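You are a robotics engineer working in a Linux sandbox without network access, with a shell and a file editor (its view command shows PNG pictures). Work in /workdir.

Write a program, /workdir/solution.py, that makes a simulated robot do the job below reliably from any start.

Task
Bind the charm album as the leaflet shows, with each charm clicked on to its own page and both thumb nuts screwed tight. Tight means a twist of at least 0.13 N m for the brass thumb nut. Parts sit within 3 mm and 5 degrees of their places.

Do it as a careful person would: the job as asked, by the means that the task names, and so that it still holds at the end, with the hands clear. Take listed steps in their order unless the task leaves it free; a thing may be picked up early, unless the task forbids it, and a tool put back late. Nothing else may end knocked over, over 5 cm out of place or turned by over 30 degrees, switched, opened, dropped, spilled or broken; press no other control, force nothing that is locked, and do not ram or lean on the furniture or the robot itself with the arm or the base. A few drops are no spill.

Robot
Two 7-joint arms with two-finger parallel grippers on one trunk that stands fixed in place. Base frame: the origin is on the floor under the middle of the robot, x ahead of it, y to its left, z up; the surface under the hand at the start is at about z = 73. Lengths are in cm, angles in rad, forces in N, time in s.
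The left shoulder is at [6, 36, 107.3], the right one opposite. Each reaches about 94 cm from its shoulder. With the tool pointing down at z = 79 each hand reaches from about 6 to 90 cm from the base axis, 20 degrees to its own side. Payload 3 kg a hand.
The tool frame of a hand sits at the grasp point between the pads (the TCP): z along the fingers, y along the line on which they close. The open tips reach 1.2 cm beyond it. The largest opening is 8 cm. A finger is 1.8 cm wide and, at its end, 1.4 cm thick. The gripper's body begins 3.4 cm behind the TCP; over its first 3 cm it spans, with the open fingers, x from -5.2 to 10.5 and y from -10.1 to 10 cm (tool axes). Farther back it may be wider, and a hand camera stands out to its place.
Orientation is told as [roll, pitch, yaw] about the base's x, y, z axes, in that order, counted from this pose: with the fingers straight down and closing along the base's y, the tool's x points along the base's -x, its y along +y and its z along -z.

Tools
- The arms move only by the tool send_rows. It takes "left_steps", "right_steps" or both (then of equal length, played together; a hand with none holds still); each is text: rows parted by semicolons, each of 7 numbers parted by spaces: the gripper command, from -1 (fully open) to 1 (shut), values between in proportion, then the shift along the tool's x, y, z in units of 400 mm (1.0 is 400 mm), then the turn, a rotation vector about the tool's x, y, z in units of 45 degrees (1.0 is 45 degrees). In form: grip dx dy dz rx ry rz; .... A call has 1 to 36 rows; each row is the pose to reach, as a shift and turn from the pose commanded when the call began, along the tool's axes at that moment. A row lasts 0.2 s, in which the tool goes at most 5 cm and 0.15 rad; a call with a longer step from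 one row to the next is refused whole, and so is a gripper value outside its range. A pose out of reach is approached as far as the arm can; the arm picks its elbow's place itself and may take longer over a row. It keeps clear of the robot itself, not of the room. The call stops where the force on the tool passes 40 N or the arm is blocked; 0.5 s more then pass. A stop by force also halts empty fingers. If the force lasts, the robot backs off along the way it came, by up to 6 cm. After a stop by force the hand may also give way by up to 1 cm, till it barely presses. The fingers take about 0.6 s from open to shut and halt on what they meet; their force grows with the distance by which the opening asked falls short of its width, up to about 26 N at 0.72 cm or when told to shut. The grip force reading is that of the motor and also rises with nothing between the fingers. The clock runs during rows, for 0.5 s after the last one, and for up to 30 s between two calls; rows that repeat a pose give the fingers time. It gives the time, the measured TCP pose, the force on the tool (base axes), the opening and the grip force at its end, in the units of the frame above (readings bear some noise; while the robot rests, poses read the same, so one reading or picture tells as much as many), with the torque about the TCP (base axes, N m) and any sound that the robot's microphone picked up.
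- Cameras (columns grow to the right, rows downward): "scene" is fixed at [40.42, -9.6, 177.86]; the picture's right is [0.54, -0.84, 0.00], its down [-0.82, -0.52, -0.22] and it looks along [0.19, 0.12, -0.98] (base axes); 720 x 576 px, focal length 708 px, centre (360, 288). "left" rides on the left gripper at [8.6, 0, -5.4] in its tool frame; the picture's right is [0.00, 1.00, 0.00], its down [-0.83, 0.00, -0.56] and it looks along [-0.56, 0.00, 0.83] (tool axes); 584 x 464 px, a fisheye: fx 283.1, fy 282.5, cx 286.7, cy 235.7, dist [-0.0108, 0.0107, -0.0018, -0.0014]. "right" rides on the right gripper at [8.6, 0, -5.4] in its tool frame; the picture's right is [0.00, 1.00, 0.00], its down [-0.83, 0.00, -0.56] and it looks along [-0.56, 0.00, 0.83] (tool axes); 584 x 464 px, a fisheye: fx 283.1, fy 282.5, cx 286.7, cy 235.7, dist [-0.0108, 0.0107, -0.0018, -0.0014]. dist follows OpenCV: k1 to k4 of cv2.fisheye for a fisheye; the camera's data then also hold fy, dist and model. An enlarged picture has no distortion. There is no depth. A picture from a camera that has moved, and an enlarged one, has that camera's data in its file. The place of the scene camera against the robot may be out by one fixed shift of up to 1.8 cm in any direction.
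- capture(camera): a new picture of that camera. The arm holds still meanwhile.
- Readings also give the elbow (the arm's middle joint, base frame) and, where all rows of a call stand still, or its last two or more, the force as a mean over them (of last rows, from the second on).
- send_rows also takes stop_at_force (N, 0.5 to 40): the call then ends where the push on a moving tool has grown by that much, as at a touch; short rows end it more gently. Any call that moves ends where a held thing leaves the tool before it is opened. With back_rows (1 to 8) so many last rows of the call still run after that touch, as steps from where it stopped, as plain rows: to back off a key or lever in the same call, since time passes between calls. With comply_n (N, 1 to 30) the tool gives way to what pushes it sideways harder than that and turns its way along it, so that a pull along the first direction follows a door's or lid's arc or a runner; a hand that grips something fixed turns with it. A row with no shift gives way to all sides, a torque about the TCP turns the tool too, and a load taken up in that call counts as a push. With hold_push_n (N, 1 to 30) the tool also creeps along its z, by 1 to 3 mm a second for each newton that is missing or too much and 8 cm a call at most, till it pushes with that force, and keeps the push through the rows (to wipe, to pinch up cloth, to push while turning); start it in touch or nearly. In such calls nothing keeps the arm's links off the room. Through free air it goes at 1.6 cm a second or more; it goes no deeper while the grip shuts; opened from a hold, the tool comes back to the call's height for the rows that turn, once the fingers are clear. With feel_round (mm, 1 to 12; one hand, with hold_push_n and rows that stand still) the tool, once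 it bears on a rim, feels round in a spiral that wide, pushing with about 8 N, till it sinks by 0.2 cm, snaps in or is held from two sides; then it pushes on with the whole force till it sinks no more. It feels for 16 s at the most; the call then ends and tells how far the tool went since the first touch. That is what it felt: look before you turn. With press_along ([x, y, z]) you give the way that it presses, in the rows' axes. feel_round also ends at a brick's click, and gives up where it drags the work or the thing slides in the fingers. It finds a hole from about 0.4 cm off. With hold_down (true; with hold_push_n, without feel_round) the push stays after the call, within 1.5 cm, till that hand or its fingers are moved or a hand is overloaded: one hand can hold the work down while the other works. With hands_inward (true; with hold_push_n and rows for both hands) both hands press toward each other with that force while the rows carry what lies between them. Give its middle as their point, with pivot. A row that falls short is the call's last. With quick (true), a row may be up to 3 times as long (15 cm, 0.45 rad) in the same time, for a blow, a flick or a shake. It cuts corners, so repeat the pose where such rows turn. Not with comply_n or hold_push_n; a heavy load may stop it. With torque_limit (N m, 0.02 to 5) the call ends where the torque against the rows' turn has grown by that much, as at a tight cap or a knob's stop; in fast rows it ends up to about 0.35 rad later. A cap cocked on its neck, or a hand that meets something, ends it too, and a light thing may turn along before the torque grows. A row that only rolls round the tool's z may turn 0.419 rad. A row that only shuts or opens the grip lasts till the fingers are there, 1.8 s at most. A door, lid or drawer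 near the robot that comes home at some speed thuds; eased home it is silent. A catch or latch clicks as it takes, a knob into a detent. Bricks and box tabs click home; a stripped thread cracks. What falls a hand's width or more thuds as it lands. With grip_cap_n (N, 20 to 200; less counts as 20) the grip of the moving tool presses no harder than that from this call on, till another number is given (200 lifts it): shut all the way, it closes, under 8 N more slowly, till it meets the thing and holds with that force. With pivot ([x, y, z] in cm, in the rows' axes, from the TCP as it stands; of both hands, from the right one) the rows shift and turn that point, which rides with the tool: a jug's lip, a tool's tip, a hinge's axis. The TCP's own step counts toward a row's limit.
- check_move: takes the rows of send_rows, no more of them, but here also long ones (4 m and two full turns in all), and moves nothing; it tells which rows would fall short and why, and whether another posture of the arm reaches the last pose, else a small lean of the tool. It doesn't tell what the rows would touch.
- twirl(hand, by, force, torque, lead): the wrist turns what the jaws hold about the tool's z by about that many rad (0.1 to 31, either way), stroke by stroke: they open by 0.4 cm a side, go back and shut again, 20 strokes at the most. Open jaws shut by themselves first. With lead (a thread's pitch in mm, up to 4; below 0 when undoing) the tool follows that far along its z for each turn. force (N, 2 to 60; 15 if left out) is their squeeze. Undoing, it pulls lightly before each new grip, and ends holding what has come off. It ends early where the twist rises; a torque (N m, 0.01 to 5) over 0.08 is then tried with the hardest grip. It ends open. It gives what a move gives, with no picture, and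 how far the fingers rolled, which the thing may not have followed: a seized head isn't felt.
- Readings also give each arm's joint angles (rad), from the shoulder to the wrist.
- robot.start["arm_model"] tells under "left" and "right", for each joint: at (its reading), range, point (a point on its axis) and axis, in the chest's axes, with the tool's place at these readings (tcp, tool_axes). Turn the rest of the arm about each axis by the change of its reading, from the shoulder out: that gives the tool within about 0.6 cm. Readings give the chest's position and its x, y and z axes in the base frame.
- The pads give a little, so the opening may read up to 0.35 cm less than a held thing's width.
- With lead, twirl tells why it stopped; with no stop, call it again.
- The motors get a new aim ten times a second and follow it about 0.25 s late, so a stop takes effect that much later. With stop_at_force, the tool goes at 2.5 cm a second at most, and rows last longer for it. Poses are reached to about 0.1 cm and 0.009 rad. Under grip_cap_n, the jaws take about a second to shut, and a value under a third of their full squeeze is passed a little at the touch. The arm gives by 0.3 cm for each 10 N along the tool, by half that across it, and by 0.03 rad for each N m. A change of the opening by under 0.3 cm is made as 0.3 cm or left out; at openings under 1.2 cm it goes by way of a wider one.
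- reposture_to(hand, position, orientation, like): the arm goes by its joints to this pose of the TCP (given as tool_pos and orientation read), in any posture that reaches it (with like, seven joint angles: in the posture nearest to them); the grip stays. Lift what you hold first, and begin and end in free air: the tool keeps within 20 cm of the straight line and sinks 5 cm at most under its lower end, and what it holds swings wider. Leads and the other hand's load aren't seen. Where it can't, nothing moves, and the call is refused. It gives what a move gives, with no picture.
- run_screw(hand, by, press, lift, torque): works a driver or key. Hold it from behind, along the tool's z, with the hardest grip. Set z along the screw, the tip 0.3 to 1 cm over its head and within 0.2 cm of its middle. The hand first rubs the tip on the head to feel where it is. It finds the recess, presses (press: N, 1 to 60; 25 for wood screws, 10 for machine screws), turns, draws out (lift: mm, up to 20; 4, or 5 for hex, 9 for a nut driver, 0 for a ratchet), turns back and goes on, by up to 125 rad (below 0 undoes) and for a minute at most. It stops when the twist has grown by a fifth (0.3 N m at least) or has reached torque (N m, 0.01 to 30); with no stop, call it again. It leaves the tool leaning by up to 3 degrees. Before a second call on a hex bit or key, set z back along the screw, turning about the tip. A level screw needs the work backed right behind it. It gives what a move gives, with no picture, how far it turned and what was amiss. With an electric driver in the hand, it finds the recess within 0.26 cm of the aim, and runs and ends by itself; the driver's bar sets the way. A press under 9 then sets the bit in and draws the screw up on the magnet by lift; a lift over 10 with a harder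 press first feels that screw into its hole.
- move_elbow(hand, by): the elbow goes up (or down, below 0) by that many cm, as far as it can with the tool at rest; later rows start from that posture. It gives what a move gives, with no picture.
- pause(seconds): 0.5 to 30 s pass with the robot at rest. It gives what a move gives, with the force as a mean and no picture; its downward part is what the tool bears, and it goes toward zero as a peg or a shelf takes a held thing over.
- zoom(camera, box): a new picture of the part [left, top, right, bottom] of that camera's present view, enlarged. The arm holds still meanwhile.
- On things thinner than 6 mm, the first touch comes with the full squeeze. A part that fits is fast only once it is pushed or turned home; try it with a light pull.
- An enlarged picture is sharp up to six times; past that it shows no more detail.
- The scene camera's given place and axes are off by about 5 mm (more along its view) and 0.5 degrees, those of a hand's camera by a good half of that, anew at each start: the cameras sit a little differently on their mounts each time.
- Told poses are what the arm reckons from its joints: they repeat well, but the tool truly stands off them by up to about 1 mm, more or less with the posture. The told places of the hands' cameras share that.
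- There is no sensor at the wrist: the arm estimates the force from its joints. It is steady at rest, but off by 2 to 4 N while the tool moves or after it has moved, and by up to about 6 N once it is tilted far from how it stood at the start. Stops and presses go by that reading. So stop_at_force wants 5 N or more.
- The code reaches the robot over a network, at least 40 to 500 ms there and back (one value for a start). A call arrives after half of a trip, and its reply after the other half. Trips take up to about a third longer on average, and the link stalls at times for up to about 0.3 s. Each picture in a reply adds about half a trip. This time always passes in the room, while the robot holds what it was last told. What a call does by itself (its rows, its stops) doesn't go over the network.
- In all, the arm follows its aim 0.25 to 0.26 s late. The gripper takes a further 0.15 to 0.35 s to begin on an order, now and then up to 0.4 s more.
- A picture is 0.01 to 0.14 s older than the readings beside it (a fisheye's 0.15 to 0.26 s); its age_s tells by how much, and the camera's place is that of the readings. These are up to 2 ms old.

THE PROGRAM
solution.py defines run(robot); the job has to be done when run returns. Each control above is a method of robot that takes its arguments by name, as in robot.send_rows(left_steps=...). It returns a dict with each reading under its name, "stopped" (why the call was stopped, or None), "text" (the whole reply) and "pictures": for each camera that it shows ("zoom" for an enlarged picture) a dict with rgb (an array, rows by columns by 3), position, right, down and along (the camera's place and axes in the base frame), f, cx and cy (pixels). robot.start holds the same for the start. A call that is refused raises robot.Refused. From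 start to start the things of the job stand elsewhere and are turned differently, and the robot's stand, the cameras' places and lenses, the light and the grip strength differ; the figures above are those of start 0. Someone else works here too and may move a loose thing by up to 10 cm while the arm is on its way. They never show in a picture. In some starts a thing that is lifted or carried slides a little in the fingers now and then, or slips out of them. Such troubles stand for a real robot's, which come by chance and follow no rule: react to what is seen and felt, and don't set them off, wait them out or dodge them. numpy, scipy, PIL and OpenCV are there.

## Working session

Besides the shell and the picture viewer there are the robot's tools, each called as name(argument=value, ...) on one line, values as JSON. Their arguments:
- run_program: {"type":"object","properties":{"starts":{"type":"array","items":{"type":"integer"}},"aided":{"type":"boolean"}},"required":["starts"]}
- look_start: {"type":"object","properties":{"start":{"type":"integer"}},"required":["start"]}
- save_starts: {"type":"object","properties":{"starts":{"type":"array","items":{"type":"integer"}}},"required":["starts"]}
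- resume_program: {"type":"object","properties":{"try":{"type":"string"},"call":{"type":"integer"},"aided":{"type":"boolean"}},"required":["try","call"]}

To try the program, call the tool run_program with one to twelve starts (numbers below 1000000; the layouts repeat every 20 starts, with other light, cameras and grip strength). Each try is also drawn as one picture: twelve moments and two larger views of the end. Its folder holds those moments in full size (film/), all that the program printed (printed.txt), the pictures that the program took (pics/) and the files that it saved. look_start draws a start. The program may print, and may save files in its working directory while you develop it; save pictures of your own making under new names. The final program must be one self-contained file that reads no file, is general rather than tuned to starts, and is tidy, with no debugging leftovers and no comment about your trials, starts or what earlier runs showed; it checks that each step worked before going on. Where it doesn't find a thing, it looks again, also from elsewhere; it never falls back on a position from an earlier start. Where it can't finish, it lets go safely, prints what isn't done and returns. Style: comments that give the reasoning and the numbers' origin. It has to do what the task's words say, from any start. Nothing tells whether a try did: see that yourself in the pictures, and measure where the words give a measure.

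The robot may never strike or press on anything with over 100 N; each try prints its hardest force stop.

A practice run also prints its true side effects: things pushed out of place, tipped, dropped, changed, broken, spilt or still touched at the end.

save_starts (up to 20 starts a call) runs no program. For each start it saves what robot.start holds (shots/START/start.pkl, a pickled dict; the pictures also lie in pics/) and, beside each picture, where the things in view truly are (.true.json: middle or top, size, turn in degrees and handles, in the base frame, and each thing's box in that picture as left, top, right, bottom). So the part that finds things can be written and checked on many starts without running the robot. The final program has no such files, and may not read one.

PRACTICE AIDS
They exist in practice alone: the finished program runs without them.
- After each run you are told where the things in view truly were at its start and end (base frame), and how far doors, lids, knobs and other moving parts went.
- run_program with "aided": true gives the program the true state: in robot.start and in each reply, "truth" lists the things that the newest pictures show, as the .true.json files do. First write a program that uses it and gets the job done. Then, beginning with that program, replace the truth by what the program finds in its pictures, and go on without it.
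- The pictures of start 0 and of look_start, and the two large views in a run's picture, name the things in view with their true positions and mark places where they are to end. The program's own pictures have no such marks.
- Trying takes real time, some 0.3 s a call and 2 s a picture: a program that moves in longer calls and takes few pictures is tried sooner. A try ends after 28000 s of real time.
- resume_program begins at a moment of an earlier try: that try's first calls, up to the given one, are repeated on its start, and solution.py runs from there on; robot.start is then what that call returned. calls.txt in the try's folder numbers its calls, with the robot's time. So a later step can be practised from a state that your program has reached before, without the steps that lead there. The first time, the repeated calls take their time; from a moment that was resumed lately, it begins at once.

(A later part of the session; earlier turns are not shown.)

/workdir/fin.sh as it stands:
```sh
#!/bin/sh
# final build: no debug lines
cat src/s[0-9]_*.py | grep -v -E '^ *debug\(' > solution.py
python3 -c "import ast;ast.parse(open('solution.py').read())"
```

View /workdir/runs/034_start110/film.png

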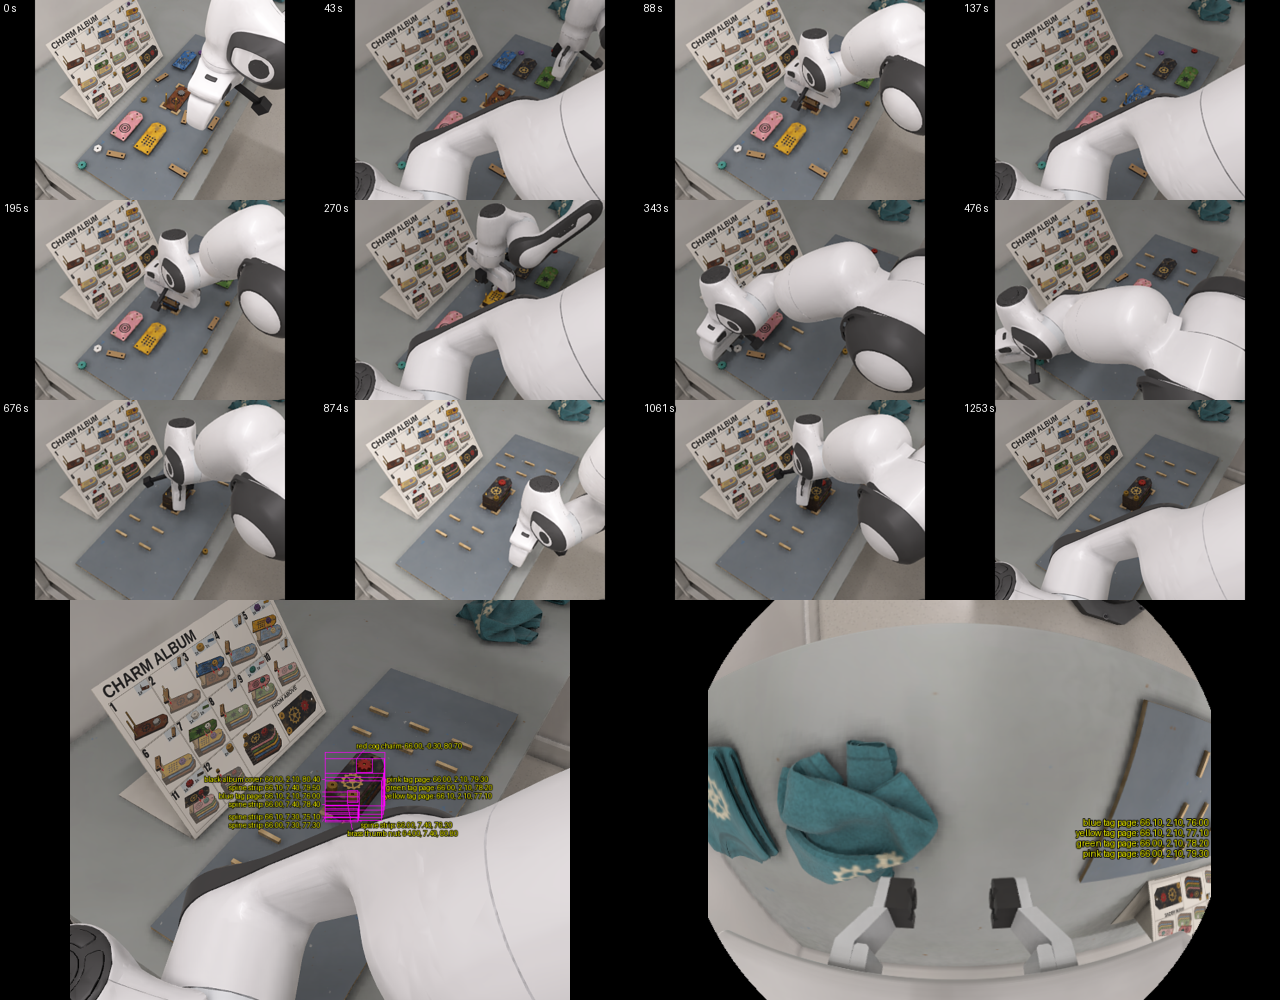

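```bash
cd /workdir && ./fin.sh && sed -n 1,520p solution.py
```

```text
"""Binds the charm album: five leaves of a spine strip, a page and its charm, then two thumb nuts.

The hands' cameras are calibrated first. Parts are found by their colour and measured by fitting their edges;
grasps and ways are planned on a height map of the bench. Each part is measured again in the fingers and
checked on its seat, a charm also by its click and a nut by its twist. Lengths are in cm throughout.
"""

import re
from collections import namedtuple
from contextlib import suppress
from copy import copy
from functools import lru_cache
from itertools import islice, product

import cv2
import numpy as np
from numpy.linalg import inv, norm
from scipy.optimize import least_squares
from scipy.spatial.transform import Rotation

UP = np.array([0.0, 0.0, 1.0])


class Trouble(Exception):
    """A step did not work; the text says which and how."""


# --------------------------------------------------------------------------- poses (4 x 4, cm)

def pose(position=(0, 0, 0), rotation=None):
    result = np.eye(4)
    result[:3, 3] = position
    if rotation is not None:
        result[:3, :3] = rotation
    return result


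def turn(axis, degrees):
    return pose(rotation=Rotation.from_euler(axis, degrees, degrees=True).as_matrix())


def twist(six):
    """The pose of a shift (cm) and a rotation vector (rad)."""
    return pose(six[:3], Rotation.from_rotvec(six[3:]).as_matrix())


def untwist(frame):
    return np.r_[frame[:3, 3], Rotation.from_matrix(frame[:3, :3]).as_rotvec()]


def apply(frame, points):
    return np.asarray(points, float) @ frame[:3, :3].T + frame[:3, 3]


def raised(frame, height):
    return pose(UP * height) @ frame


def apart(a, b):
    """Distance (cm) and angle (degrees) between two poses."""
    six = untwist(inv(a) @ b)
    return norm(six[:3]), np.degrees(norm(six[3:]))


def tilt(frame):
    """Degrees between the frame's z and the vertical, whichever way up."""
    return np.degrees(np.arccos(min(1.0, abs(frame[2, 2]))))


def heading(frame):
    return np.degrees(np.arctan2(frame[1, 0], frame[0, 0]))


def levelled(frame, height):
    return pose((*frame[:2, 3], height)) @ turn("z", heading(frame))


def wrap(angle, period=360.0):
    return (angle + period / 2) % period - period / 2


def grid(*axes):
    return np.stack(np.meshgrid(*axes, indexing="ij"), -1).reshape(-1, len(axes)).astype(float)


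def span(reach, step):
    count = int(round(reach / step))
    return np.arange(-count, count + 1) * step


# --------------------------------------------------------------------------- shapes

def polar(radii, degrees):
    angles = np.radians(degrees)
    return np.c_[np.cos(angles), np.sin(angles)] * np.reshape(radii, (-1, 1))


def toothed(count, profile):
    """An outline that repeats a profile of (degrees, radius) corners count times."""
    angles, radii = np.array(profile, float).T
    return np.vstack([polar(radii, angles + k * 360 / count) for k in range(count)])


def along_outline(corners, spacing):
    """Points along a closed outline, clear of its corners, and their tangents."""
    points, tangents = [], []
    for a, b in zip(corners, np.roll(corners, -1, 0)):
        count = max(1, round(norm(b - a) / spacing))
        points.append(a + np.outer((np.arange(count) + 0.5) / count, b - a))
        tangents.append(np.tile((b - a) / norm(b - a), (count, 1)))
    return np.vstack(points), np.vstack(tangents)


def circle(centre, radius, count=16):
    """A clockwise ring, so that as a hole it has the material on its left like an outline."""
    angles = -np.arange(count) * 360 / count
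    return centre + polar(radius, angles), polar(1, angles - 90)


def at_height(flat, height=0.0):
    return np.c_[flat, np.full(len(flat), height)]


class Plate:
    """A flat part: an outline with round holes, given a thickness. The origin is its middle.

    Its outline is the same after a turn by period degrees (0: any), and turned over about its x; if it is
    sided, its z is the face that has to end up. A pinch is a line through two opposite walls: its direction
    in degrees and how far it passes from the middle. Makeshifts are pinches that hold it less well.
    """

    def __init__(self, corners, thick, holes, bore, period, pinches, makeshifts=(), sided=False, spacing=0.2):
        self.corners, self.thick, self.period, self.sided = np.array(corners, float), thick, period, sided
        self.holes = np.array(holes, float)
        self.pinches = [(*pinch, True) for pinch in pinches] + [(*pinch, False) for pinch in makeshifts]
        self.radius = norm(self.corners, axis=1).max()
        rim = along_outline(self.corners, spacing)
        rings = [circle(hole, bore) for hole in self.holes]
        self.points = np.vstack([rim[0]] + [ring[0] for ring in rings])
        self.tangents = np.vstack([rim[1]] + [ring[1] for ring in rings])
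        self.on_rim = np.arange(len(self.points)) < len(rim[0])
        inner = grid(*[np.linspace(-0.6 * half, 0.6 * half, int(1.4 * half) + 2) for half in self.box()[:2]])
        face = np.vstack([self.corners, rim[0], self.holes, inner])
        self.solid = np.vstack([at_height(face, thick / 2), at_height(face, -thick / 2)])

    def box(self):
        return np.r_[np.abs(self.corners).max(0), self.thick / 2]

    def edges(self, eyes):
        """Points and tangents of both faces' edges, and which of them each eye (n x 3) sees."""
        outward = self.tangents[:, ::-1] * [1, -1]
        rays = eyes[:, None, :2] - self.points
        # The far face's rim shows where the wall turns to the eye by 15 degrees or more.
        wall = ((rays * outward).sum(2) > 0.25 * norm(rays, axis=2)) & self.on_rim
        # The near face's holes show from some 10 degrees over that face.
        half = self.thick / 2
        least = half + 0.17 * norm(rays, axis=2) * ~self.on_rim
        seen = np.hstack([wall | (side * eyes[:, 2:] > least) for side in (1, -1)])
        points = np.vstack([at_height(self.points, half), at_height(self.points, -half)])
        return points, np.vstack([at_height(self.tangents)] * 2), seen


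# All sizes were measured in enlarged pictures. Pages, strips and the album share their axes: x runs
# from the spine to the tag hole, z is up.
SPINE_X, POST_Y, PIN_X = -5.3, 2.0, 2.4
POST_RADIUS, POST_TIP_RADIUS, POST_HEIGHT = 0.25, 0.15, 6.35
PIN_WIDTH, PIN_HEIGHT = 0.5, 0.65
# The posts' thread ends in a small ledge this far under their tips, on which a hole can catch.
LEDGE = 0.91
# A strip or a page is best held in line with both holes: then a push of the posts can't pivot it in the pads.
PAGE = Plate([(-6.2, -2.9), (4.7, -2.9), (6.2, -1.4), (6.2, 1.4), (4.7, 2.9), (-6.2, 2.9)], 0.3,
             [(SPINE_X, -POST_Y), (SPINE_X, POST_Y), (5.3, 0)], 0.3, 360, [(90, -SPINE_X)], grid([90], (3, 0, -3)),
             sided=True, spacing=0.3)
STRIP = Plate([(-0.9, -2.9), (0.9, -2.9), (0.9, 2.9), (-0.9, 2.9)], 0.8,
              [(0, -POST_Y), (0, POST_Y)], 0.3, 180, [(90, 0)], grid([0], span(2.1, 0.7)))
ANY_WAY = grid(np.arange(0, 180, 15), [0])
NUT = Plate(toothed(40, [(0, 0.88)]), 1.1, [(0, 0)], 0.28, 0, ANY_WAY)


def charm(count, profile, period, pinches=ANY_WAY, makeshifts=()):
    return Plate(toothed(count, profile), 0.8, [(0, 0)], 0.29, period, pinches, makeshifts, sided=True)


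RING = charm(40, [(0, 1.2)], 0)
FLOWER = charm(6, [(0, 1.3), (7.5, 1.28), (15, 1.22), (22.5, 1.13), (30, 1.02), (37.5, 1.13),
                   (45, 1.22), (52.5, 1.28)], 60)
HEXAGON = charm(6, [(0, 1.35)], 60, grid([30, 90, 150], [0]), grid([0, 60, 120], [0]))
SUN = charm(12, [(0, 1.4), (15, 1.05)], 30)
COG = charm(10, [(-11.25, 1.1), (-4.75, 1.4), (4.75, 1.4), (11.25, 1.1)], 36)


class Posts:
    """The posts at those feet from a height up, with the back cover's edges while it lies bare.

    The origin lies between their ledges, since a search takes its scale from there.
    """

    period = 360
    ORIGIN = np.array([SPINE_X, 0, POST_HEIGHT - LEDGE])

    def __init__(self, feet, height):
        self.feet, self.height = feet, height

    def edges(self, eyes):
        points, tangents = [], []
        if self.height == 0:
            flat = np.abs(PAGE.points[:, 0] - SPINE_X) > 0.31
            points, tangents = [at_height(PAGE.points[flat])], [at_height(PAGE.tangents[flat])]
        heights = np.linspace(self.height + 0.1, POST_HEIGHT - 0.25, 20)
        for foot in self.feet:
            ray = (eyes.mean(0) + self.ORIGIN)[:2] - foot
            near = np.degrees(np.arctan2(ray[1], ray[0]))
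            for flank in foot + polar(POST_RADIUS, (near - 90, near + 90)):
                points.append(np.c_[np.tile(flank, (len(heights), 1)), heights])
                tangents.append(np.tile(UP, (len(heights), 1)))
            # The tip is a ring, and the ledge a dark arc on the near side.
            arcs = [(POST_TIP_RADIUS, POST_HEIGHT, np.arange(0, 360, 22.5))]
            if self.height < POST_HEIGHT - LEDGE:
                arcs.append((POST_RADIUS, POST_HEIGHT - LEDGE, near + span(60, 10)))
            for radius, height, angles in arcs:
                points.append(at_height(foot + polar(radius, angles), height))
                tangents.append(at_height(polar(1, angles - 90)))
        points = np.vstack(points) - self.ORIGIN
        return points, np.vstack(tangents), np.ones((len(eyes), len(points)), bool)


class Lines:
    """Straight edges, each given by its two ends, that show from any side."""

    period = 360

    def __init__(self, ends, spacing):
        points, tangents = [], []
        for a, b in np.array(ends, float):
            count = max(1, round(norm(b - a) / spacing))
            points.append(a + np.outer((np.arange(count) + 0.5) / count, b - a))
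            tangents.append(np.tile((b - a) / norm(b - a), (count, 1)))
        self.points, self.tangents = np.vstack(points), np.vstack(tangents)

    def edges(self, eyes):
        return self.points, self.tangents, np.ones((len(eyes), len(self.points)), bool)


# --------------------------------------------------------------------------- pictures and edge fits

def camera_pose(picture):
    axes = np.array([picture["right"], picture["down"], picture["along"]], float).T
    return pose(picture["position"], Rotation.from_matrix(axes).as_matrix())


def pixels(lens, points):
    """Where points, given in the camera's frame, fall in its picture."""
    flat = points[..., :2] / np.maximum(points[..., 2:], 1e-3)
    if "dist" in lens:
        off = np.maximum(norm(points[..., :2], axis=-1, keepdims=True), 1e-9)
        angle = np.arctan2(off, points[..., 2:])
        bent = angle * (1 + sum(k * angle ** (2 * i + 2) for i, k in enumerate(lens["dist"])))
        flat = points[..., :2] / off * bent
    return flat * [lens["f"], lens.get("fy", lens["f"])] + [lens["cx"] - 0.5, lens["cy"] - 0.5]


def sample(image, places):
    return cv2.remap(image, places.astype(np.float32), None, cv2.INTER_LINEAR,
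                     borderMode=cv2.BORDER_REPLICATE)


def behind_box(eye, points, frame, half):
    """Which points a box (its pose and half sizes) hides from the eye."""
    start, ends = apply(inv(frame), eye), apply(inv(frame), points)
    rays = ends - start
    rays[np.abs(rays) < 1e-9] = 1e-9
    a, b = (-np.asarray(half) - start) / rays, (np.asarray(half) - start) / rays
    enter, leave = np.minimum(a, b).max(-1), np.maximum(a, b).min(-1)
    return (enter < leave) & (enter < 1) & (leave > 0)


class View:
    """A picture, its camera's pose and colour cast, and the boxes (fingers, a held part) that are in the way."""

    def __init__(self, picture, camera, screens=(), cast=None):
        self.picture, self.camera, self.screens, self.cast = picture, camera, list(screens), cast
        self.rgb = picture["rgb"]
        self.cache = {}

    def project(self, points):
        return pixels(self.picture, apply(inv(self.camera), points))

    def shows(self, points, border=3):
        places = self.project(points)
        seen = ((places > border) & (places < np.array(self.rgb.shape[1::-1]) - border)).all(-1)
        for frame, half in self.screens:
            seen &= ~behind_box(self.camera[:3, 3], points, frame, half)
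        return seen

    def scale(self, point):
        """Pixels to the cm at that point."""
        return self.picture["f"] / max(apply(inv(self.camera), point)[2], 1.0)

    def blurred(self, sigma):
        sigma = round(max(sigma, 0.75) * 4) / 4
        if sigma not in self.cache:
            self.cache[sigma] = cv2.GaussianBlur(self.rgb.astype(np.float32), (0, 0), sigma)
        return self.cache[sigma], sigma

    def grey(self, greys):
        """The colour that most of those points show."""
        image, greys = self.blurred(1)[0] + 1, greys[self.shows(greys)]
        return np.median(sample(image, self.project(greys)[None]) if len(greys) > 20 else image, (0, 1))

    def tones(self, greys):
        """Hue, saturation and lightness against that grey. A close picture shows too little of it for the cast."""
        if "tones" not in self.cache:
            image, grey = self.blurred(1)[0] + 1, self.grey(greys)
            red, green, blue = np.moveaxis(np.log(image / (grey if self.cast is None else self.cast)), 2, 0)
            x, y = red - green, (red + green) / 2 - blue
            self.cache["tones"] = np.degrees(np.arctan2(y, x)), np.hypot(x, y), (image / grey).mean(2)
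        return self.cache["tones"]

    def nearness(self, shrink):
        """For 8 directions, how near (0 to 100) each place of the shrunk picture is to such an edge."""
        if ("near", shrink) not in self.cache:
            # Edges are traced at twice the size, so that a hole's or a tooth's still come apart.
            fine = min(1.0, 2 * shrink)
            small = cv2.resize(self.rgb.astype(np.float32), None, fx=fine, fy=fine,
                               interpolation=cv2.INTER_AREA)
            small = cv2.GaussianBlur(small, (0, 0), 0.8)
            dx, dy = cv2.Sobel(small, cv2.CV_32F, 1, 0), cv2.Sobel(small, cv2.CV_32F, 0, 1)
            best = (dx ** 2 + dy ** 2).argmax(2)[..., None]
            dx, dy = (np.take_along_axis(d, best, 2)[..., 0] for d in (dx, dy))
            edge = cv2.Canny(dx.astype(np.int16), dy.astype(np.int16), 16, 32, L2gradient=True) > 0
            direction = np.degrees(np.arctan2(dx, -dy))
            maps = []
            for k in range(8):
                such = edge & (np.abs(wrap(direction - k * 22.5, 180)) < 22.5)
                away = cv2.distanceTransform((~such).astype(np.uint8), cv2.DIST_L2, 3)
                near = np.clip(1 - away * shrink / fine / 2.5, 0, 1) * 100
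                maps.append(cv2.resize(near, None, fx=shrink / fine, fy=shrink / fine,
                                       interpolation=cv2.INTER_AREA).astype(np.uint8))
            self.cache["near", shrink] = np.array(maps)
        return self.cache["near", shrink]

    def trace(self, points, tangents, reach):
        """Seeks an edge within reach (cm) across each tangent.

        Gives the normal (camera frame) of the plane through the camera and the edge found, so that
        its product with a point is the miss in cm, and whether there was an edge at all.
        """
        places = self.project(points)
        along = self.project(points + 0.01 * tangents) - places
        along /= norm(along, axis=1, keepdims=True) + 1e-12
        across = along[:, ::-1] * [1, -1]
        width = max(2.5, reach * self.scale(points.mean(0)))
        image, sigma = self.blurred(width / 8)
        offsets = np.linspace(-width, width, 25)
        step = offsets[1] - offsets[0]
        line = places[:, None] + across[:, None] * offsets[:, None]
        slope = np.zeros((len(points), len(offsets), 3), np.float32)
        for aside in (-1, 0, 1):
            there = line + aside * sigma * along[:, None]
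            slope += sample(image, there + sigma * across[:, None])
            slope -= sample(image, there - sigma * across[:, None])
        slope = norm(slope, axis=2) / 3
        before, middle, after = slope[:, :-2], slope[:, 1:-1], slope[:, 2:]
        # A change under 6 grey levels is grain or the soft edge of a shadow.
        peak = (middle > before) & (middle >= after) & (middle > 6)
        liking = peak * np.sqrt(middle) * np.exp(-1.5 * (offsets[1:-1] / width) ** 2)
        pick = np.arange(len(points)), liking.argmax(1)
        bend = np.minimum(before[pick] - 2 * middle[pick] + after[pick], -1e-6)
        shift = offsets[1:-1][pick[1]] + step * (before[pick] - after[pick]) / (2 * bend)
        found = peak.any(1)
        edge = places + across * np.where(found, shift, 0)[:, None]
        flat = (edge - [self.picture["cx"] - 0.5, self.picture["cy"] - 0.5]) / self.picture["f"]
        planes = np.c_[across, -(across * flat).sum(1)]
        return planes / norm(planes, axis=1, keepdims=True), found


def visible_edges(shape, frame, view):
    """The shape's edge points and tangents (its own frame) that the view shows."""
    points, tangents, seen = shape.edges(apply(inv(frame), view.camera[:3, 3])[None])
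    seen = seen[0] & view.shows(apply(frame, points))
    return points[seen], tangents[seen]


def search(shape, views, frames, shifts, step, keep):
    """Tries every pose with every shift on a grid of step cm, and gives the best unlike ones."""
    frames = np.array(frames)
    middle = frames[:, :3, 3].mean(0)
    total = np.zeros((len(frames), len(shifts)), np.float32)
    for view in views:
        shrink = min(1.0, round(1 / (step * view.scale(middle)), 2))
        moves = np.rint((view.project(middle + shifts) - view.project(middle)) * shrink).astype(int)
        wide = np.abs(moves).max()
        maps = np.pad(view.nearness(shrink), ((0, 1), (wide, wide), (wide, wide)))
        windows = np.lib.stride_tricks.sliding_window_view(maps, (2 * wide + 1,) * 2, (1, 2))
        eyes = np.einsum("hji,hj->hi", frames[:, :3, :3], view.camera[:3, 3] - frames[:, :3, 3])
        points, tangents, seen = shape.edges(eyes)
        sums = np.zeros((len(frames), 2 * wide + 1, 2 * wide + 1), np.uint16)
        counts = np.zeros(len(frames))
        for i in np.flatnonzero(seen.any(0)):
            point = frames[:, :3, :3] @ points[i] + frames[:, :3, 3]
            place = view.project(point)
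            along = view.project(point + 0.01 * frames[:, :3, :3] @ tangents[i]) - place
            direction = np.rint(np.arctan2(along[:, 1], along[:, 0]) * 8 / np.pi).astype(int) % 8
            u, v = np.clip(np.rint((place + 0.5) * shrink - 0.5).astype(int), 0,
                           np.array(windows.shape[2:0:-1]) - 1).T
            shown = seen[:, i] & view.shows(point)
            sums += windows[np.where(shown, direction, 8), v, u]
            counts += shown
        # Each point costs 35, so a pose gains by explaining more edge, not by showing more of it.
        total += sums[:, moves[:, 1] + wide, moves[:, 0] + wide] - 35 * counts[:, None]
    best = total.argmax(1)
    found = []
    for h in np.argsort(-total.max(1))[:40 * keep]:
        frame = pose(shifts[best[h]]) @ frames[h]
        if all(apart(frame, other)[0] > 3 * step or twisted(shape, frame, other) > 14
               for other in found):
            found.append(frame)
        if len(found) == keep:
            break
    return found


def twisted(shape, a, b):
    """Degrees by which two poses of a shape differ, not counting what looks the same."""
    between = inv(a) @ b
    spin = abs(wrap(heading(between), shape.period)) if shape.period else 0.0
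    return max(tilt(between), spin)


def alike(shape, frame, other):
    """Of the poses in which a shape looks as it does in frame, the one nearest to the other."""
    if (inv(other) @ frame)[2, 2] < 0 and not shape.sided:
        frame = frame @ turn("x", 180)
    spin = heading(inv(other) @ frame)
    return frame @ turn("z", (wrap(spin, shape.period) if shape.period else 0.0) - spin)


def refine(shape, views, frame, doubt, reaches, expected=None):
    """Draws a pose to the edges in the views; doubt (6 sigmas) ties it to the expected pose.

    Gives the pose and the share of its visible edge that lies on an edge in the pictures.
    """
    expected = frame if expected is None else expected
    share = 0.0
    for reach in reaches:
        seen = []
        for view in views:
            points, tangents = visible_edges(shape, frame, view)
            if len(points):
                planes, found = view.trace(apply(frame, points), tangents @ frame[:3, :3].T, reach)
                slack = max(reach / 3, 0.8 / view.scale(frame[:3, 3]))
                seen.append((points, planes @ view.camera[:3, :3].T, view.camera[:3, 3], found, slack))
        if sum(len(entry[0]) for entry in seen) < 20:
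            return frame, 0.0
        for _ in range(3):
            matrix = np.diag(1 / np.square(doubt))
            pull = -matrix @ untwist(inv(expected) @ frame)
            hits = []
            for points, planes, eye, found, slack in seen:
                miss = ((apply(frame, points) - eye) * planes).sum(1)
                local = planes @ frame[:3, :3]
                slopes = np.c_[local, np.cross(points, local)]
                weight = found / (1 + (miss / slack) ** 2) ** 2 / (3 * slack) ** 2
                matrix = matrix + slopes.T @ (slopes * weight[:, None])
                pull = pull - slopes.T @ (weight * miss)
                hits.append(found & (np.abs(miss) < 1.2 * slack))
            frame = frame @ twist(np.linalg.solve(matrix, pull))
        share = float(np.concatenate(hits).mean())
    return frame, share


REACHES = (0.2, 0.15, 0.1, 0.07, 0.045, 0.045)
LOOSE = np.array([1.0, 1.0, 1.0, 0.5, 0.5, 0.5])
LEVEL = np.array([1.0, 1.0, 0.15, 0.004, 0.004, 0.5])
STILL = np.zeros((1, 3))


def locate(shape, views, frames, shifts, doubt, step=0.1, keep=3, guess=None, bonus=lambda frame: 0.0):
    """The best fit, and its share, from the best of the poses and shifts tried and from a guess."""
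    # Some poses look much alike from one side, so another has to fit clearly better than the guess.
    starts = [(frame, 0.0) for frame in search(shape, views, frames, shifts, step, keep)]
    starts += [] if guess is None else [(guess, 0.04)]
    fits = [(refine(shape, views, frame, doubt, REACHES), favour) for frame, favour in starts]
    return max(fits, key=lambda entry: entry[0][1] + bonus(entry[0][0]) + entry[1])[0]


def held_fit(shape, view, tool, load):
    """Fits a held part, which may have slid along the pads, pivoted between them or, if round, spun."""
    pivot = pose((0, 0, load[2, 3]))
    loads = [pivot @ turn("y", angle) @ inv(pivot) @ load for angle in span(15, 2.5 if shape is PAGE else 7.5)]
    if shape.period and len(shape.holes) == 1:
        loads = [one @ turn("z", yaw) for one in loads for yaw in span(shape.period / 2, 6)]
    # So near the camera a shift changes the whole look, so each is tried as a pose of its own.
    frames = [tool @ pose(shift) @ one for shift in grid(span(0.9, 0.15), [0], span(0.45, 0.15)) for one in loads]
    # A pose that turns a face away has fewer edges to get wrong, which must not count in its favour.
    count = len(visible_edges(shape, tool @ load, view)[0]) + 1
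    frame, share = locate(shape, [view], frames, STILL, np.array([0.3, 0.3, 0.2, 0.1, 0.1, 0.3]), 0.08, 4, tool @ load,
                          lambda frame: 0.7 * min(1.0, len(visible_edges(shape, frame, view)[0]) / count))
    return inv(tool) @ frame, share


def spins(shape, frame, step=0.3):
    """The pose turned about its own z in steps that move the rim by step cm at most."""
    if not shape.period:
        return [frame]
    count = int(np.ceil(np.radians(shape.period) * shape.radius / step)) + 1
    return [frame @ turn("z", shape.period * k / count) for k in range(count)]


def any_way_up(shape, position, step):
    """Poses with the part's axis anywhere from upright to level, some 10 degrees apart, and spun about it."""
    spun = np.array(spins(shape, np.eye(4), step))
    frames = []
    for lean in range(0, 91, 10):
        count = max(1, round(36 * np.sin(np.radians(lean))))
        frames += [pose(position) @ turn("z", way) @ turn("y", lean) @ spun for way in np.arange(count) * 360 / count]
    frames = np.concatenate(frames)
    # Nothing here is high enough to prop a part's end more than 2 cm over its middle.
    return frames[np.abs(frames[:, 2, :3] @ shape.solid.T).max(1) < 2.3]
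```

```bash
cd /workdir && sed -n 520,945p solution.py
```

```text
# --------------------------------------------------------------------------- hands

DOWN = pose(rotation=np.diag([-1.0, 1.0, -1.0]))
TIP = 1.2
OPEN, SHUT = 8.0, 0.0


def tool_pose(position, yaw=0.0, swing=(0, 0, 0)):
    """The tool pointing down, turned by yaw (degrees), then leant by a level rotation vector."""
    return twist(np.r_[position, swing]) @ turn("z", yaw) @ DOWN


def swing_of(tool):
    axis = np.cross(-UP, tool[:3, 2])
    return axis / max(norm(axis), 1e-9) * np.arctan2(norm(axis), -tool[2, 2])


# The hand as boxes (low corner, high corner) in the tool's frame, measured in the other hand's pictures:
# the body in two steps, the block on its back, the camera and its stalk, and the wrist.
BODY = [((-1.9, -10.2, -5.5), (1.9, 10.2, -3.4)), ((-2.8, -10.4, -11.0), (2.8, 10.4, -5.5)),
        ((-5.2, -1.8, -8.5), (-2.8, 1.8, -4.3)), ((7.2, -2.2, -8.4), (10.9, 2.2, -4.6)),
        ((2.8, -0.8, -10.0), (7.2, 0.8, -7.0)), ((-4.4, -4.4, -14.0), (4.4, 4.4, -10.7)),
        ((-7.5, -4.5, -24.0), (7.5, 4.5, -14.0)), ((-4.5, -8.5, -24.0), (4.5, 8.5, -14.0))]


def finger_boxes(gap, thick, top, end, wide=0.9):
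    return [((-wide, gap / 2, top), (wide, gap / 2 + thick, end)),
            ((-wide, -gap / 2 - thick, top), (wide, -gap / 2, end))]


def finger_ends(gap):
    return finger_boxes(gap, 1.4, -0.6, TIP)


def finger_roots(gap):
    return finger_boxes(gap, 2.6, -3.4, -0.6, wide=1.05)


def pad_edges(gap):
    """The edges of the open pads that the hand's own camera sees, as fitted in enlarged pictures."""
    ends = np.array([((0.845, 0.98, -0.4), (0.845, 0.98, 0.85)), ((0.75, 0.83, -0.59), (-0.7, 0.83, -0.59)),
                     ((-0.895, 0.2, -0.56), (-0.895, 0.6, -0.56)),
                     ((0.845, 0.25, 0.985), (0.845, 0.75, 0.985))]) + (0, gap / 2, 0)
    return Lines(np.vstack([ends, ends * (1, -1, 1)]), 0.06)


class Hand:
    """One arm with its gripper and camera."""

    def __init__(self, robot, side):
        self.robot, self.side, self.sign = robot, side, 1 if side == "left" else -1
        self.shoulder = (np.array(robot.start["chest position"])
                         + robot.start["arm_model"][side]["point"][0] @ np.array(robot.start["chest axes"]))
        self.lens = robot.start["pictures"][side]
        # What it holds: the part, its pose in the tool's frame and its width between the jaws.
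        self.opening, self.part, self.load, self.width = OPEN, None, None, None
        self.sounds, self.beyond, self.cast = [], [], None
        # Out at its own side and low enough for the upper arm to lean ahead; upright, it lets the elbow swing round.
        self.home = tool_pose(self.shoulder + (50, 24 * self.sign, -16))
        self.note(robot.start)
        self.mount = inv(self.tool) @ camera_pose(self.lens)

    def note(self, reply):
        angles = reply[self.side + "_orientation"]
        self.tool = pose(reply[self.side + "_tool_pos"], Rotation.from_euler("xyz", angles).as_matrix()) @ DOWN
        self.gap, self.joints = reply[self.side + "_finger_gap"], reply[self.side + "_joint angles"]
        self.roll = self.sign * (np.degrees(self.joints[6]) + 45)
        self.sounds += re.findall(r"\w+", str(reply.get("heard", "")))
        self.reply = reply
        return reply["stopped"]

    def ask(self, control, **arguments):
        try:
            return getattr(self.robot, control)(**arguments)
        except self.robot.Refused as refusal:
            # A call can also be broken off half way, so the arm's place is read anew.
            with suppress(self.robot.Refused):
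                self.note(self.robot.pause(seconds=0.5))
            raise Trouble(f"the {self.side} arm refused {control}: {refusal}") from refusal

    def holds(self):
        """The pads give by up to 0.35 cm, and they sink between a charm's teeth by a little more."""
        return self.part is not None and max(0.2, self.width - 0.65) < self.gap < self.width + 0.3

    def check_grip(self):
        if self.part and not self.holds():
            raise Trouble(f"the {self.part.name} is not in the {self.side} hand as it should be")

    def is_out(self):
        return apart(self.tool, self.home)[0] > 2

    def wrist(self, tool):
        """The tool's yaw, and how far that is from the middle of the last joint's range.

        That joint runs from -209 to 119 degrees, so its middle is 45 degrees off the arm's own heading.
        """
        out = tool[:2, 3] - self.shoulder[:2]
        middle = np.degrees(np.arctan2(out[1], out[0])) - 45 * self.sign
        near = self.roll if tool is self.tool else 0.0
        off = near + wrap(heading(twist(np.r_[0, 0, 0, -swing_of(tool)]) @ tool @ DOWN) - middle - near)
        return middle + off, off

    def stretch(self, tool):
        """Shoulder to wrist, which is 21 cm behind the TCP and 8.8 cm off the tool's axis (arm_model)."""
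        out = tool[:3, 3] - 21 * tool[:3, 2] - self.shoulder
        along = out @ tool[:3, 2]
        return np.hypot(along, norm(out - along * tool[:3, 2]) - 8.8)

    def reaches(self, tool, spare=None):
        """Within the arm's 72 cm and the last joint's range, and not where it fell short.

        There is more to spare while the hand is empty, so that a plan still holds once the part is measured.
        """
        spare = spare or (1 if self.part else 2)
        return (self.stretch(tool) < 72 - spare and abs(self.wrist(tool)[1]) < 164 - 7 * spare
                and not any(np.less(apart(tool, other), (7, 12)).all() for other in self.beyond))

    def way(self, stops, step, spin):
        """Poses through the stops, at most step cm and spin rad apart, that keep the wrist in its range."""
        poses = []
        for a, b in zip([self.tool] + stops, stops):
            ends = np.array([np.r_[t[:3, 3], self.wrist(t)[0], swing_of(t)] for t in (a, b)])
            change = ends[1] - ends[0]
            count = max(norm(change[:3]) / step, (np.radians(abs(change[3])) + norm(change[4:])) / spin)
            between = np.linspace(*ends, int(count) + 2)[1:]
            poses += [tool_pose(row[:3], row[3], row[4:]) for row in between]
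        return poses

    def rows(self, poses):
        units = np.repeat([40.0, np.pi / 4], 3)
        rows = [np.r_[1 - self.opening / 4, untwist(inv(self.tool) @ p) / units] for p in poses]
        return {self.side + "_steps": "; ".join(" ".join(f"{v:.5f}" for v in row) for row in rows)}

    def move(self, *stops, step=4.8, grip=None, **options):
        """Sets the jaws first if asked, then goes through the stops. Gives why it stopped early, or None."""
        poses = self.way(list(stops), step, 0.14) + [stops[-1]]
        if grip is not None:
            self.opening, poses = grip, [self.tool] * 2 + poses
        while poses:
            # A row's turn is counted from the call's start, so a call has to end short of a half turn.
            count = next((i for i, p in enumerate(poses[:36]) if apart(self.tool, p)[1] > 160), 36)
            stopped = self.note(self.ask("send_rows", **self.rows(poses[:count]), **options))
            if stopped:
                return stopped
            poses = poses[count:]
        return None

    def touch(self, *stops, step=0.3):
        """Moves gently, and stops at a push of 7 N: the force reading itself wanders by up to 4."""
        return self.move(*stops, step=step, stop_at_force=7)

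    def unwind(self):
        """Brings the elbow back upright: move by move it drifts aside, till the first joint is at its stop."""
        if abs(self.joints[2]) > 0.5:
            angles = Rotation.from_matrix((self.tool @ DOWN)[:3, :3]).as_euler("xyz")
            with suppress(Trouble):
                self.note(self.ask("reposture_to", hand=self.side, position=list(self.tool[:3, 3]),
                                   orientation=list(angles), like=[0, 0.3, 0, 2.2, 0, 0.7, 0]))

    def screens(self, tool):
        """Boxes that hide things from the camera: the fingers, the gripper's body and, last, what they hold."""
        boxes = np.array(finger_ends(self.gap) + finger_roots(self.gap) + BODY[:2])
        screens = [(tool @ pose((low + high) / 2), (high - low) / 2 + 0.08) for low, high in boxes]
        return screens + ([(tool @ self.load, self.part.shape.box() + 0.15)] if self.part else [])

    def picture(self, box=None):
        """A view placed by the arm's own reading, so that seeing and moving share their errors."""
        if box is None:
            picture = self.ask("capture", camera=self.side)["pictures"][self.side]
        else:
            picture = self.ask("zoom", camera=self.side, box=box)["pictures"]["zoom"]
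        return View(picture, self.tool @ self.mount, self.screens(self.tool), self.cast)

    def look(self, points, margin):
        """An enlarged picture that takes in the points with a margin (cm) round them."""
        corners = (np.reshape(points, (-1, 1, 3)) + margin * np.vstack([np.eye(3), -np.eye(3)])).reshape(-1, 3)
        places = pixels(self.lens, apply(inv(self.tool @ self.mount), corners))
        size = self.lens["rgb"].shape[1::-1]
        low = np.clip(places.min(0), 0, np.subtract(size, 40))
        high = np.clip(places.max(0), low + 40, size)
        return self.picture([int(v) for v in (*low, *high)])


def fit_mount(mount, pads, pad_shots, page, page_shots):
    """Where a camera truly sits on its hand. A shot is a view with the tool's pose.

    The pads, which ride with the tool, fix the camera's place; a page that lies level and is seen from
    several places fixes how it is turned. Gives the mount, the page's pose and the share of edges that fit.
    """
    for reach in REACHES:
        traced = []
        for shape, (view, tool) in [(pads, s) for s in pad_shots] + [(PAGE, s) for s in page_shots]:
            view.camera = tool @ mount
            frame = page if shape is PAGE else tool
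            points, tangents = visible_edges(shape, frame, view)
            planes, found = view.trace(apply(frame, points), tangents @ frame[:3, :3].T,
                                       reach if shape is PAGE else min(reach, 0.07))
            traced.append((shape, tool, points[found], planes[found]))

        def changed(x):
            return mount @ twist(x[:6]), page @ twist([*x[6:9], 0, 0, x[9]])

        def misses(x):
            camera, lying = changed(x)
            return np.concatenate([
                (apply(inv(camera) @ (inv(tool) @ lying if shape is PAGE else np.eye(4)), points) * planes).sum(1)
                for shape, tool, points, planes in traced] + [0.01 * x])

        fit = least_squares(misses, np.zeros(10), loss="cauchy", f_scale=reach / 4)
        mount, page = changed(fit.x)
    return mount, page, float(np.mean(np.abs(fit.fun) < 0.03))


# --------------------------------------------------------------------------- the bench and its heights

TABLE_HEIGHT = 73.0
# The board's frame has the album's axes; its origin is the middle of the back cover's top in the jig.
BOARD_Z, TABLE_Z, RAILS_Z, JIG_Z = -0.6, -1.7, 0.3, 0.4
BOARD_LOW, BOARD_HIGH = np.array([-40.0, -17.65]), np.array([40.0, 13.35])
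# The leaflet is a sheet that leans back from its foot; its frame is the middle of that foot.
LEAFLET_WIDTH, LEAFLET_LENGTH, LEAFLET_SLOPE, LEAFLET_Z = 42.4, 30.3, 60.0, -1.3

# Ranges of hue (degrees), saturation and lightness as View.tones gives them, against the board's grey.
# Each is the measured colour with some 10 degrees and a third to spare. Brass also shows as a pale glare.
COLOURS = {
    "wood": [(53, 70, 0.40, 0.74, 0.6, 1.6)], "brass": [(66, 88, 0.76, 2.0, 0.4, 2.5), (72, 100, 0.2, 2.0, 1.5, 3.0)],
    "purple": [(-55, -20, 0.25, 0.8, 0.4, 1.6)], "white": [(-180, 180, 0.0, 0.18, 1.3, 3.0)],
    "teal": [(-176, -146, 0.33, 1.0, 0.5, 1.6)], "red": [(22, 42, 0.85, 2.5, 0.3, 1.2)],
    "blue": [(-142, -112, 0.3, 1.1, 0.5, 1.4)], "yellow": [(68, 88, 0.8, 2.5, 0.6, 1.8)],
    "green": [(96, 135, 0.3, 1.0, 0.5, 1.3)], "pink": [(8, 42, 0.25, 0.7, 1.0, 2.0)],
    "black": [(-180, 180, 0.0, 0.45, 0.2, 0.66)],
}
# The leaflet's leaves from the bottom up: the page, the place of its rails on the board, and its charm.
# A strip goes under each page.
LEAVES = [("blue", (20, 8), "gold ring", "brass", RING), ("yellow", (-20, -1.5), "purple flower", "purple", FLOWER),
          ("green", (20, -11), "white hexagon", "white", HEXAGON), ("pink", (-20, 8), "teal sun", "teal", SUN),
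          ("black", (20, -1.5), "red cog", "red", COG)]
LEAF = STRIP.thick + PAGE.thick
STACK = len(LEAVES) * LEAF
# A nut slips this far on to its post before the thread takes it.
NUT_ENTRY = 0.37
RAILS = {colour: pose((*place, RAILS_Z + PAGE.thick / 2)) for colour, place, *_ in LEAVES}


def block(low, high):
    return grid(*zip(low, high))


class Part:
    """One of the loose things.

    Its frame is None while it is held or lost; last is then where it was last known to be. It is rough
    while it needs a close look before it is taken. Its seat is its pose on the album or, if it has one,
    on its page. Failed lists the tool's poses at which it could not be taken; shoved counts the pushes
    that it has had, and balked the tries to put it on the album from its present grasp.
    """

    def __init__(self, name, colour, shape, seat, page=None):
        self.name, self.colour, self.shape, self.seat, self.page = name, colour, shape, seat, page
        # A charm's back is bare wood.
        self.colours = (colour, "wood") if page else (colour,)
        self.frame = self.last = None
        self.rough = self.held = self.bound = False
        self.failed, self.shoved, self.balked = [], 0, 0

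    def solid(self):
        return apply(self.frame, self.shape.solid)

    def lose(self, place):
        self.frame, self.last, self.held = None, place, False


def strip_seat(level):
    return pose((SPINE_X, 0, level * LEAF + STRIP.thick / 2))


def nut_seat(foot):
    return pose((*foot, POST_HEIGHT - NUT_ENTRY + NUT.thick / 2))


@lru_cache(maxsize=None)
def skin(boxes, spacing):
    """Points over all faces of some boxes but their backs (low z, toward the wrist)."""
    points = []
    for low, high in boxes:
        inside = grid(*[np.linspace(a, b, int((b - a) / spacing) + 2) for a, b in zip(low, high)])
        points.append(inside[(np.isclose(inside, high).any(1) | np.isclose(inside, low)[:, :2].any(1))])
    return np.vstack(points)


def finger_skin(gap, spare=0.0):
    """The room that the fingers' ends sweep between a gap and that much more on each side."""
    return skin(tuple(finger_boxes(round(gap, 1), 1.4 + spare, -0.6, TIP)), 0.4)


class Terrain:
    """The height of things over the table, as a map. What clears it can come and go straight from above."""

    CELL, SIZE = 0.1, 1300

    def __init__(self, board, solids):
        self.corner = board[:2, 3] - self.CELL * self.SIZE / 2
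        self.heights = np.full((self.SIZE, self.SIZE), board[2, 3] + TABLE_Z, np.float32)
        for solid in sorted(solids, key=lambda points: points[:, 2].max()):
            hull = cv2.convexHull(self.cells(solid)[:, ::-1].astype(np.int32))
            cv2.fillConvexPoly(self.heights, hull, float(solid[:, 2].max()))
        # Sideways margins: 0.1 cm for the fingers, whose place is known best, and 0.6 cm for the rest.
        self.tight, self.wide = (cv2.dilate(self.heights, cv2.getStructuringElement(cv2.MORPH_ELLIPSE, (n, n)))
                                 for n in (3, 13))

    def cells(self, points):
        return np.clip(np.rint((points[..., :2] - self.corner) / self.CELL).astype(int), 0, self.SIZE - 1)

    def sunk(self, points, heights):
        """How far the deepest of the points (last axis but one) lies under the map."""
        cells = self.cells(points)
        return (heights[cells[..., 0], cells[..., 1]] - points[..., 2]).max(-1)

    def body_lift(self, tool):
        return self.sunk(apply(tool, skin(tuple(BODY), 0.8)), self.wide) + 0.3

    def lift(self, tool, gap, spare=0.0):
        """How far the hand would have to rise from that pose to touch nothing; below 0 it is clear."""
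        roots = skin(tuple(finger_roots(round(gap + 2 * spare, 1))), 0.4)
        return max(self.sunk(apply(tool, finger_skin(gap, round(spare, 1))), self.tight),
                   self.sunk(apply(tool, roots), self.tight) + 0.2, self.body_lift(tool))

    def crowding(self, tool):
        """A small cost for a pose whose body stands over something near, as the posts."""
        return 0.3 * max(0.0, 2 + self.body_lift(tool))


class Bench:
    """What is known of the work place."""

    def __init__(self):
        self.strips = [Part("spine strip", "wood", STRIP, strip_seat(len(LEAVES) - 1)) for _ in LEAVES]
        self.pages = [Part(colour + " page", colour, PAGE, pose(UP * ((level + 1) * LEAF - PAGE.thick / 2)))
                      for level, colour in enumerate(RAILS)]
        # In the leaflet a corner or tooth of each charm points along its page; the cog's is 12.75 degrees off.
        on_pin = pose((PIN_X, 0, (PAGE.thick + COG.thick) / 2))
        self.charms = [Part(name, colour, shape, on_pin @ turn("z", 12.75 * (shape is COG)), page)
                       for (_, _, name, colour, shape), page in zip(LEAVES, self.pages)]
        self.nuts = [Part("thumb nut", "brass", NUT, nut_seat(foot)) for foot in PAGE.holes[:2]]
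        self.parts = self.pages + self.nuts + self.charms + self.strips
        self.board = self.album = self.leaflet = None
        # Places where something seemed to be a part, but a close look or a try to take it came to nothing.
        self.doubted = []

    def seat(self, part):
        if part.page is None:
            return self.album @ part.seat
        return (part.page.frame if part.page.bound else self.seat(part.page)) @ part.seat

    def stack(self):
        """How high the album's spine is so far."""
        return sum(part.shape.thick for part in self.strips + self.pages if part.bound)

    def stack_solid(self, leaves):
        return apply(self.album, block((*PAGE.corners.min(0), 0), (*PAGE.corners.max(0), leaves * LEAF + 0.1)))

    def screens(self):
        """The box with which the album, under its top page, hides things from a camera."""
        height = LEAF * sum(page.bound for page in self.pages) - 0.5
        return [(raised(self.album, height / 2), np.r_[PAGE.box()[:2], height / 2])] if height > 0 else []

    def loose(self):
        return [part for part in self.parts if part.frame is not None and not part.bound]

    def greys(self):
        """Points all over the board, whose grey is the measure for colours."""
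        return apply(self.board, grid(span(39, 1), np.arange(-17, 13), [BOARD_Z]))

    def floor(self, place):
        """The height of the board or, beside it, of the table."""
        inside = apply(inv(self.board), (*place[:2], 0))[:2]
        on_board = (inside > BOARD_LOW).all() and (inside < BOARD_HIGH).all()
        return self.board[2, 3] + (BOARD_Z if on_board else TABLE_Z)

    def bears(self, shape, frame):
        """Whether a part can lie like that: flat, with its middle borne and no corner inside the board."""
        under = frame[2, 3] - shape.thick / 2
        floors = [self.floor(corner) for corner in apply(frame, at_height(0.85 * shape.corners))]
        return tilt(frame) < 4 and abs(under - self.floor(frame[:3, 3])) < 0.4 and under > max(floors) - 0.4

    def admits(self, shape, frame):
        """Whether a loose part could be there: not inside the album or behind the leaflet, and not afloat."""
        fixed, whole = self.terrain(without=self.loose()), self.terrain()
        return (fixed.sunk(frame[None, :3, 3], fixed.heights) < 0.3
                and whole.sunk(apply(frame, shape.solid), whole.wide) > -0.6)

    def fixtures(self):
        """The pages' rails, the jig's corner blocks, the back cover with its charm, and the posts."""
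        blocks = [block((3.3, -2.35, BOARD_Z), (4.3, 2.35, RAILS_Z)) * (side, 1, 1) + (*rails[:2, 3], 0)
                  for rails in RAILS.values() for side in (1, -1)]
        blocks += [block((4.3, 1.0, BOARD_Z), (7.1, 3.8, JIG_Z)) * (*sides, 1) for sides in grid((1, -1), (1, -1))]
        cover = [PAGE.solid - UP * PAGE.thick / 2, COG.solid + (PIN_X, 0, COG.thick / 2)]
        for hole in PAGE.holes[:2]:
            ring = hole + polar(POST_RADIUS, np.arange(0, 360, 45))
            cover.append(np.vstack([at_height(ring), at_height(ring, POST_HEIGHT)]))
        return [apply(self.board, solid) for solid in blocks] + [apply(self.album, solid) for solid in cover]

    def leaflet_solids(self):
        """The leaflet in narrow bands, 1.5 cm wider for the fit's error. Till found, it lines the board's far edge."""
        frame, half = self.leaflet, LEAFLET_WIDTH / 2 + 1.5
        if frame is None:
            frame, half = self.board @ pose((0, BOARD_HIGH[1] + 1, LEAFLET_Z)), BOARD_HIGH[0]
        return [apply(frame @ turn("x", LEAFLET_SLOPE), block((-half, up - 0.25, -0.5), (half, up, 0)))
                for up in np.arange(0.25, LEAFLET_LENGTH + 0.25, 0.25)]

    def terrain(self, without=(), more=()):
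        solids = [apply(self.board, block((*BOARD_LOW, TABLE_Z), (*BOARD_HIGH, BOARD_Z)))]
        solids += self.fixtures() + self.leaflet_solids() + list(more)
        for part in self.parts:
            if part not in without and part.frame is not None:
                solids.append(part.solid())
                if part.shape is PAGE:
                    solids.append(apply(part.frame, block((PIN_X - 0.25, -0.25, 0),
                                                          (PIN_X + 0.25, 0.25, PAGE.thick / 2 + PIN_HEIGHT))))
        return Terrain(self.board, solids)


# --------------------------------------------------------------------------- choosing grasps
```

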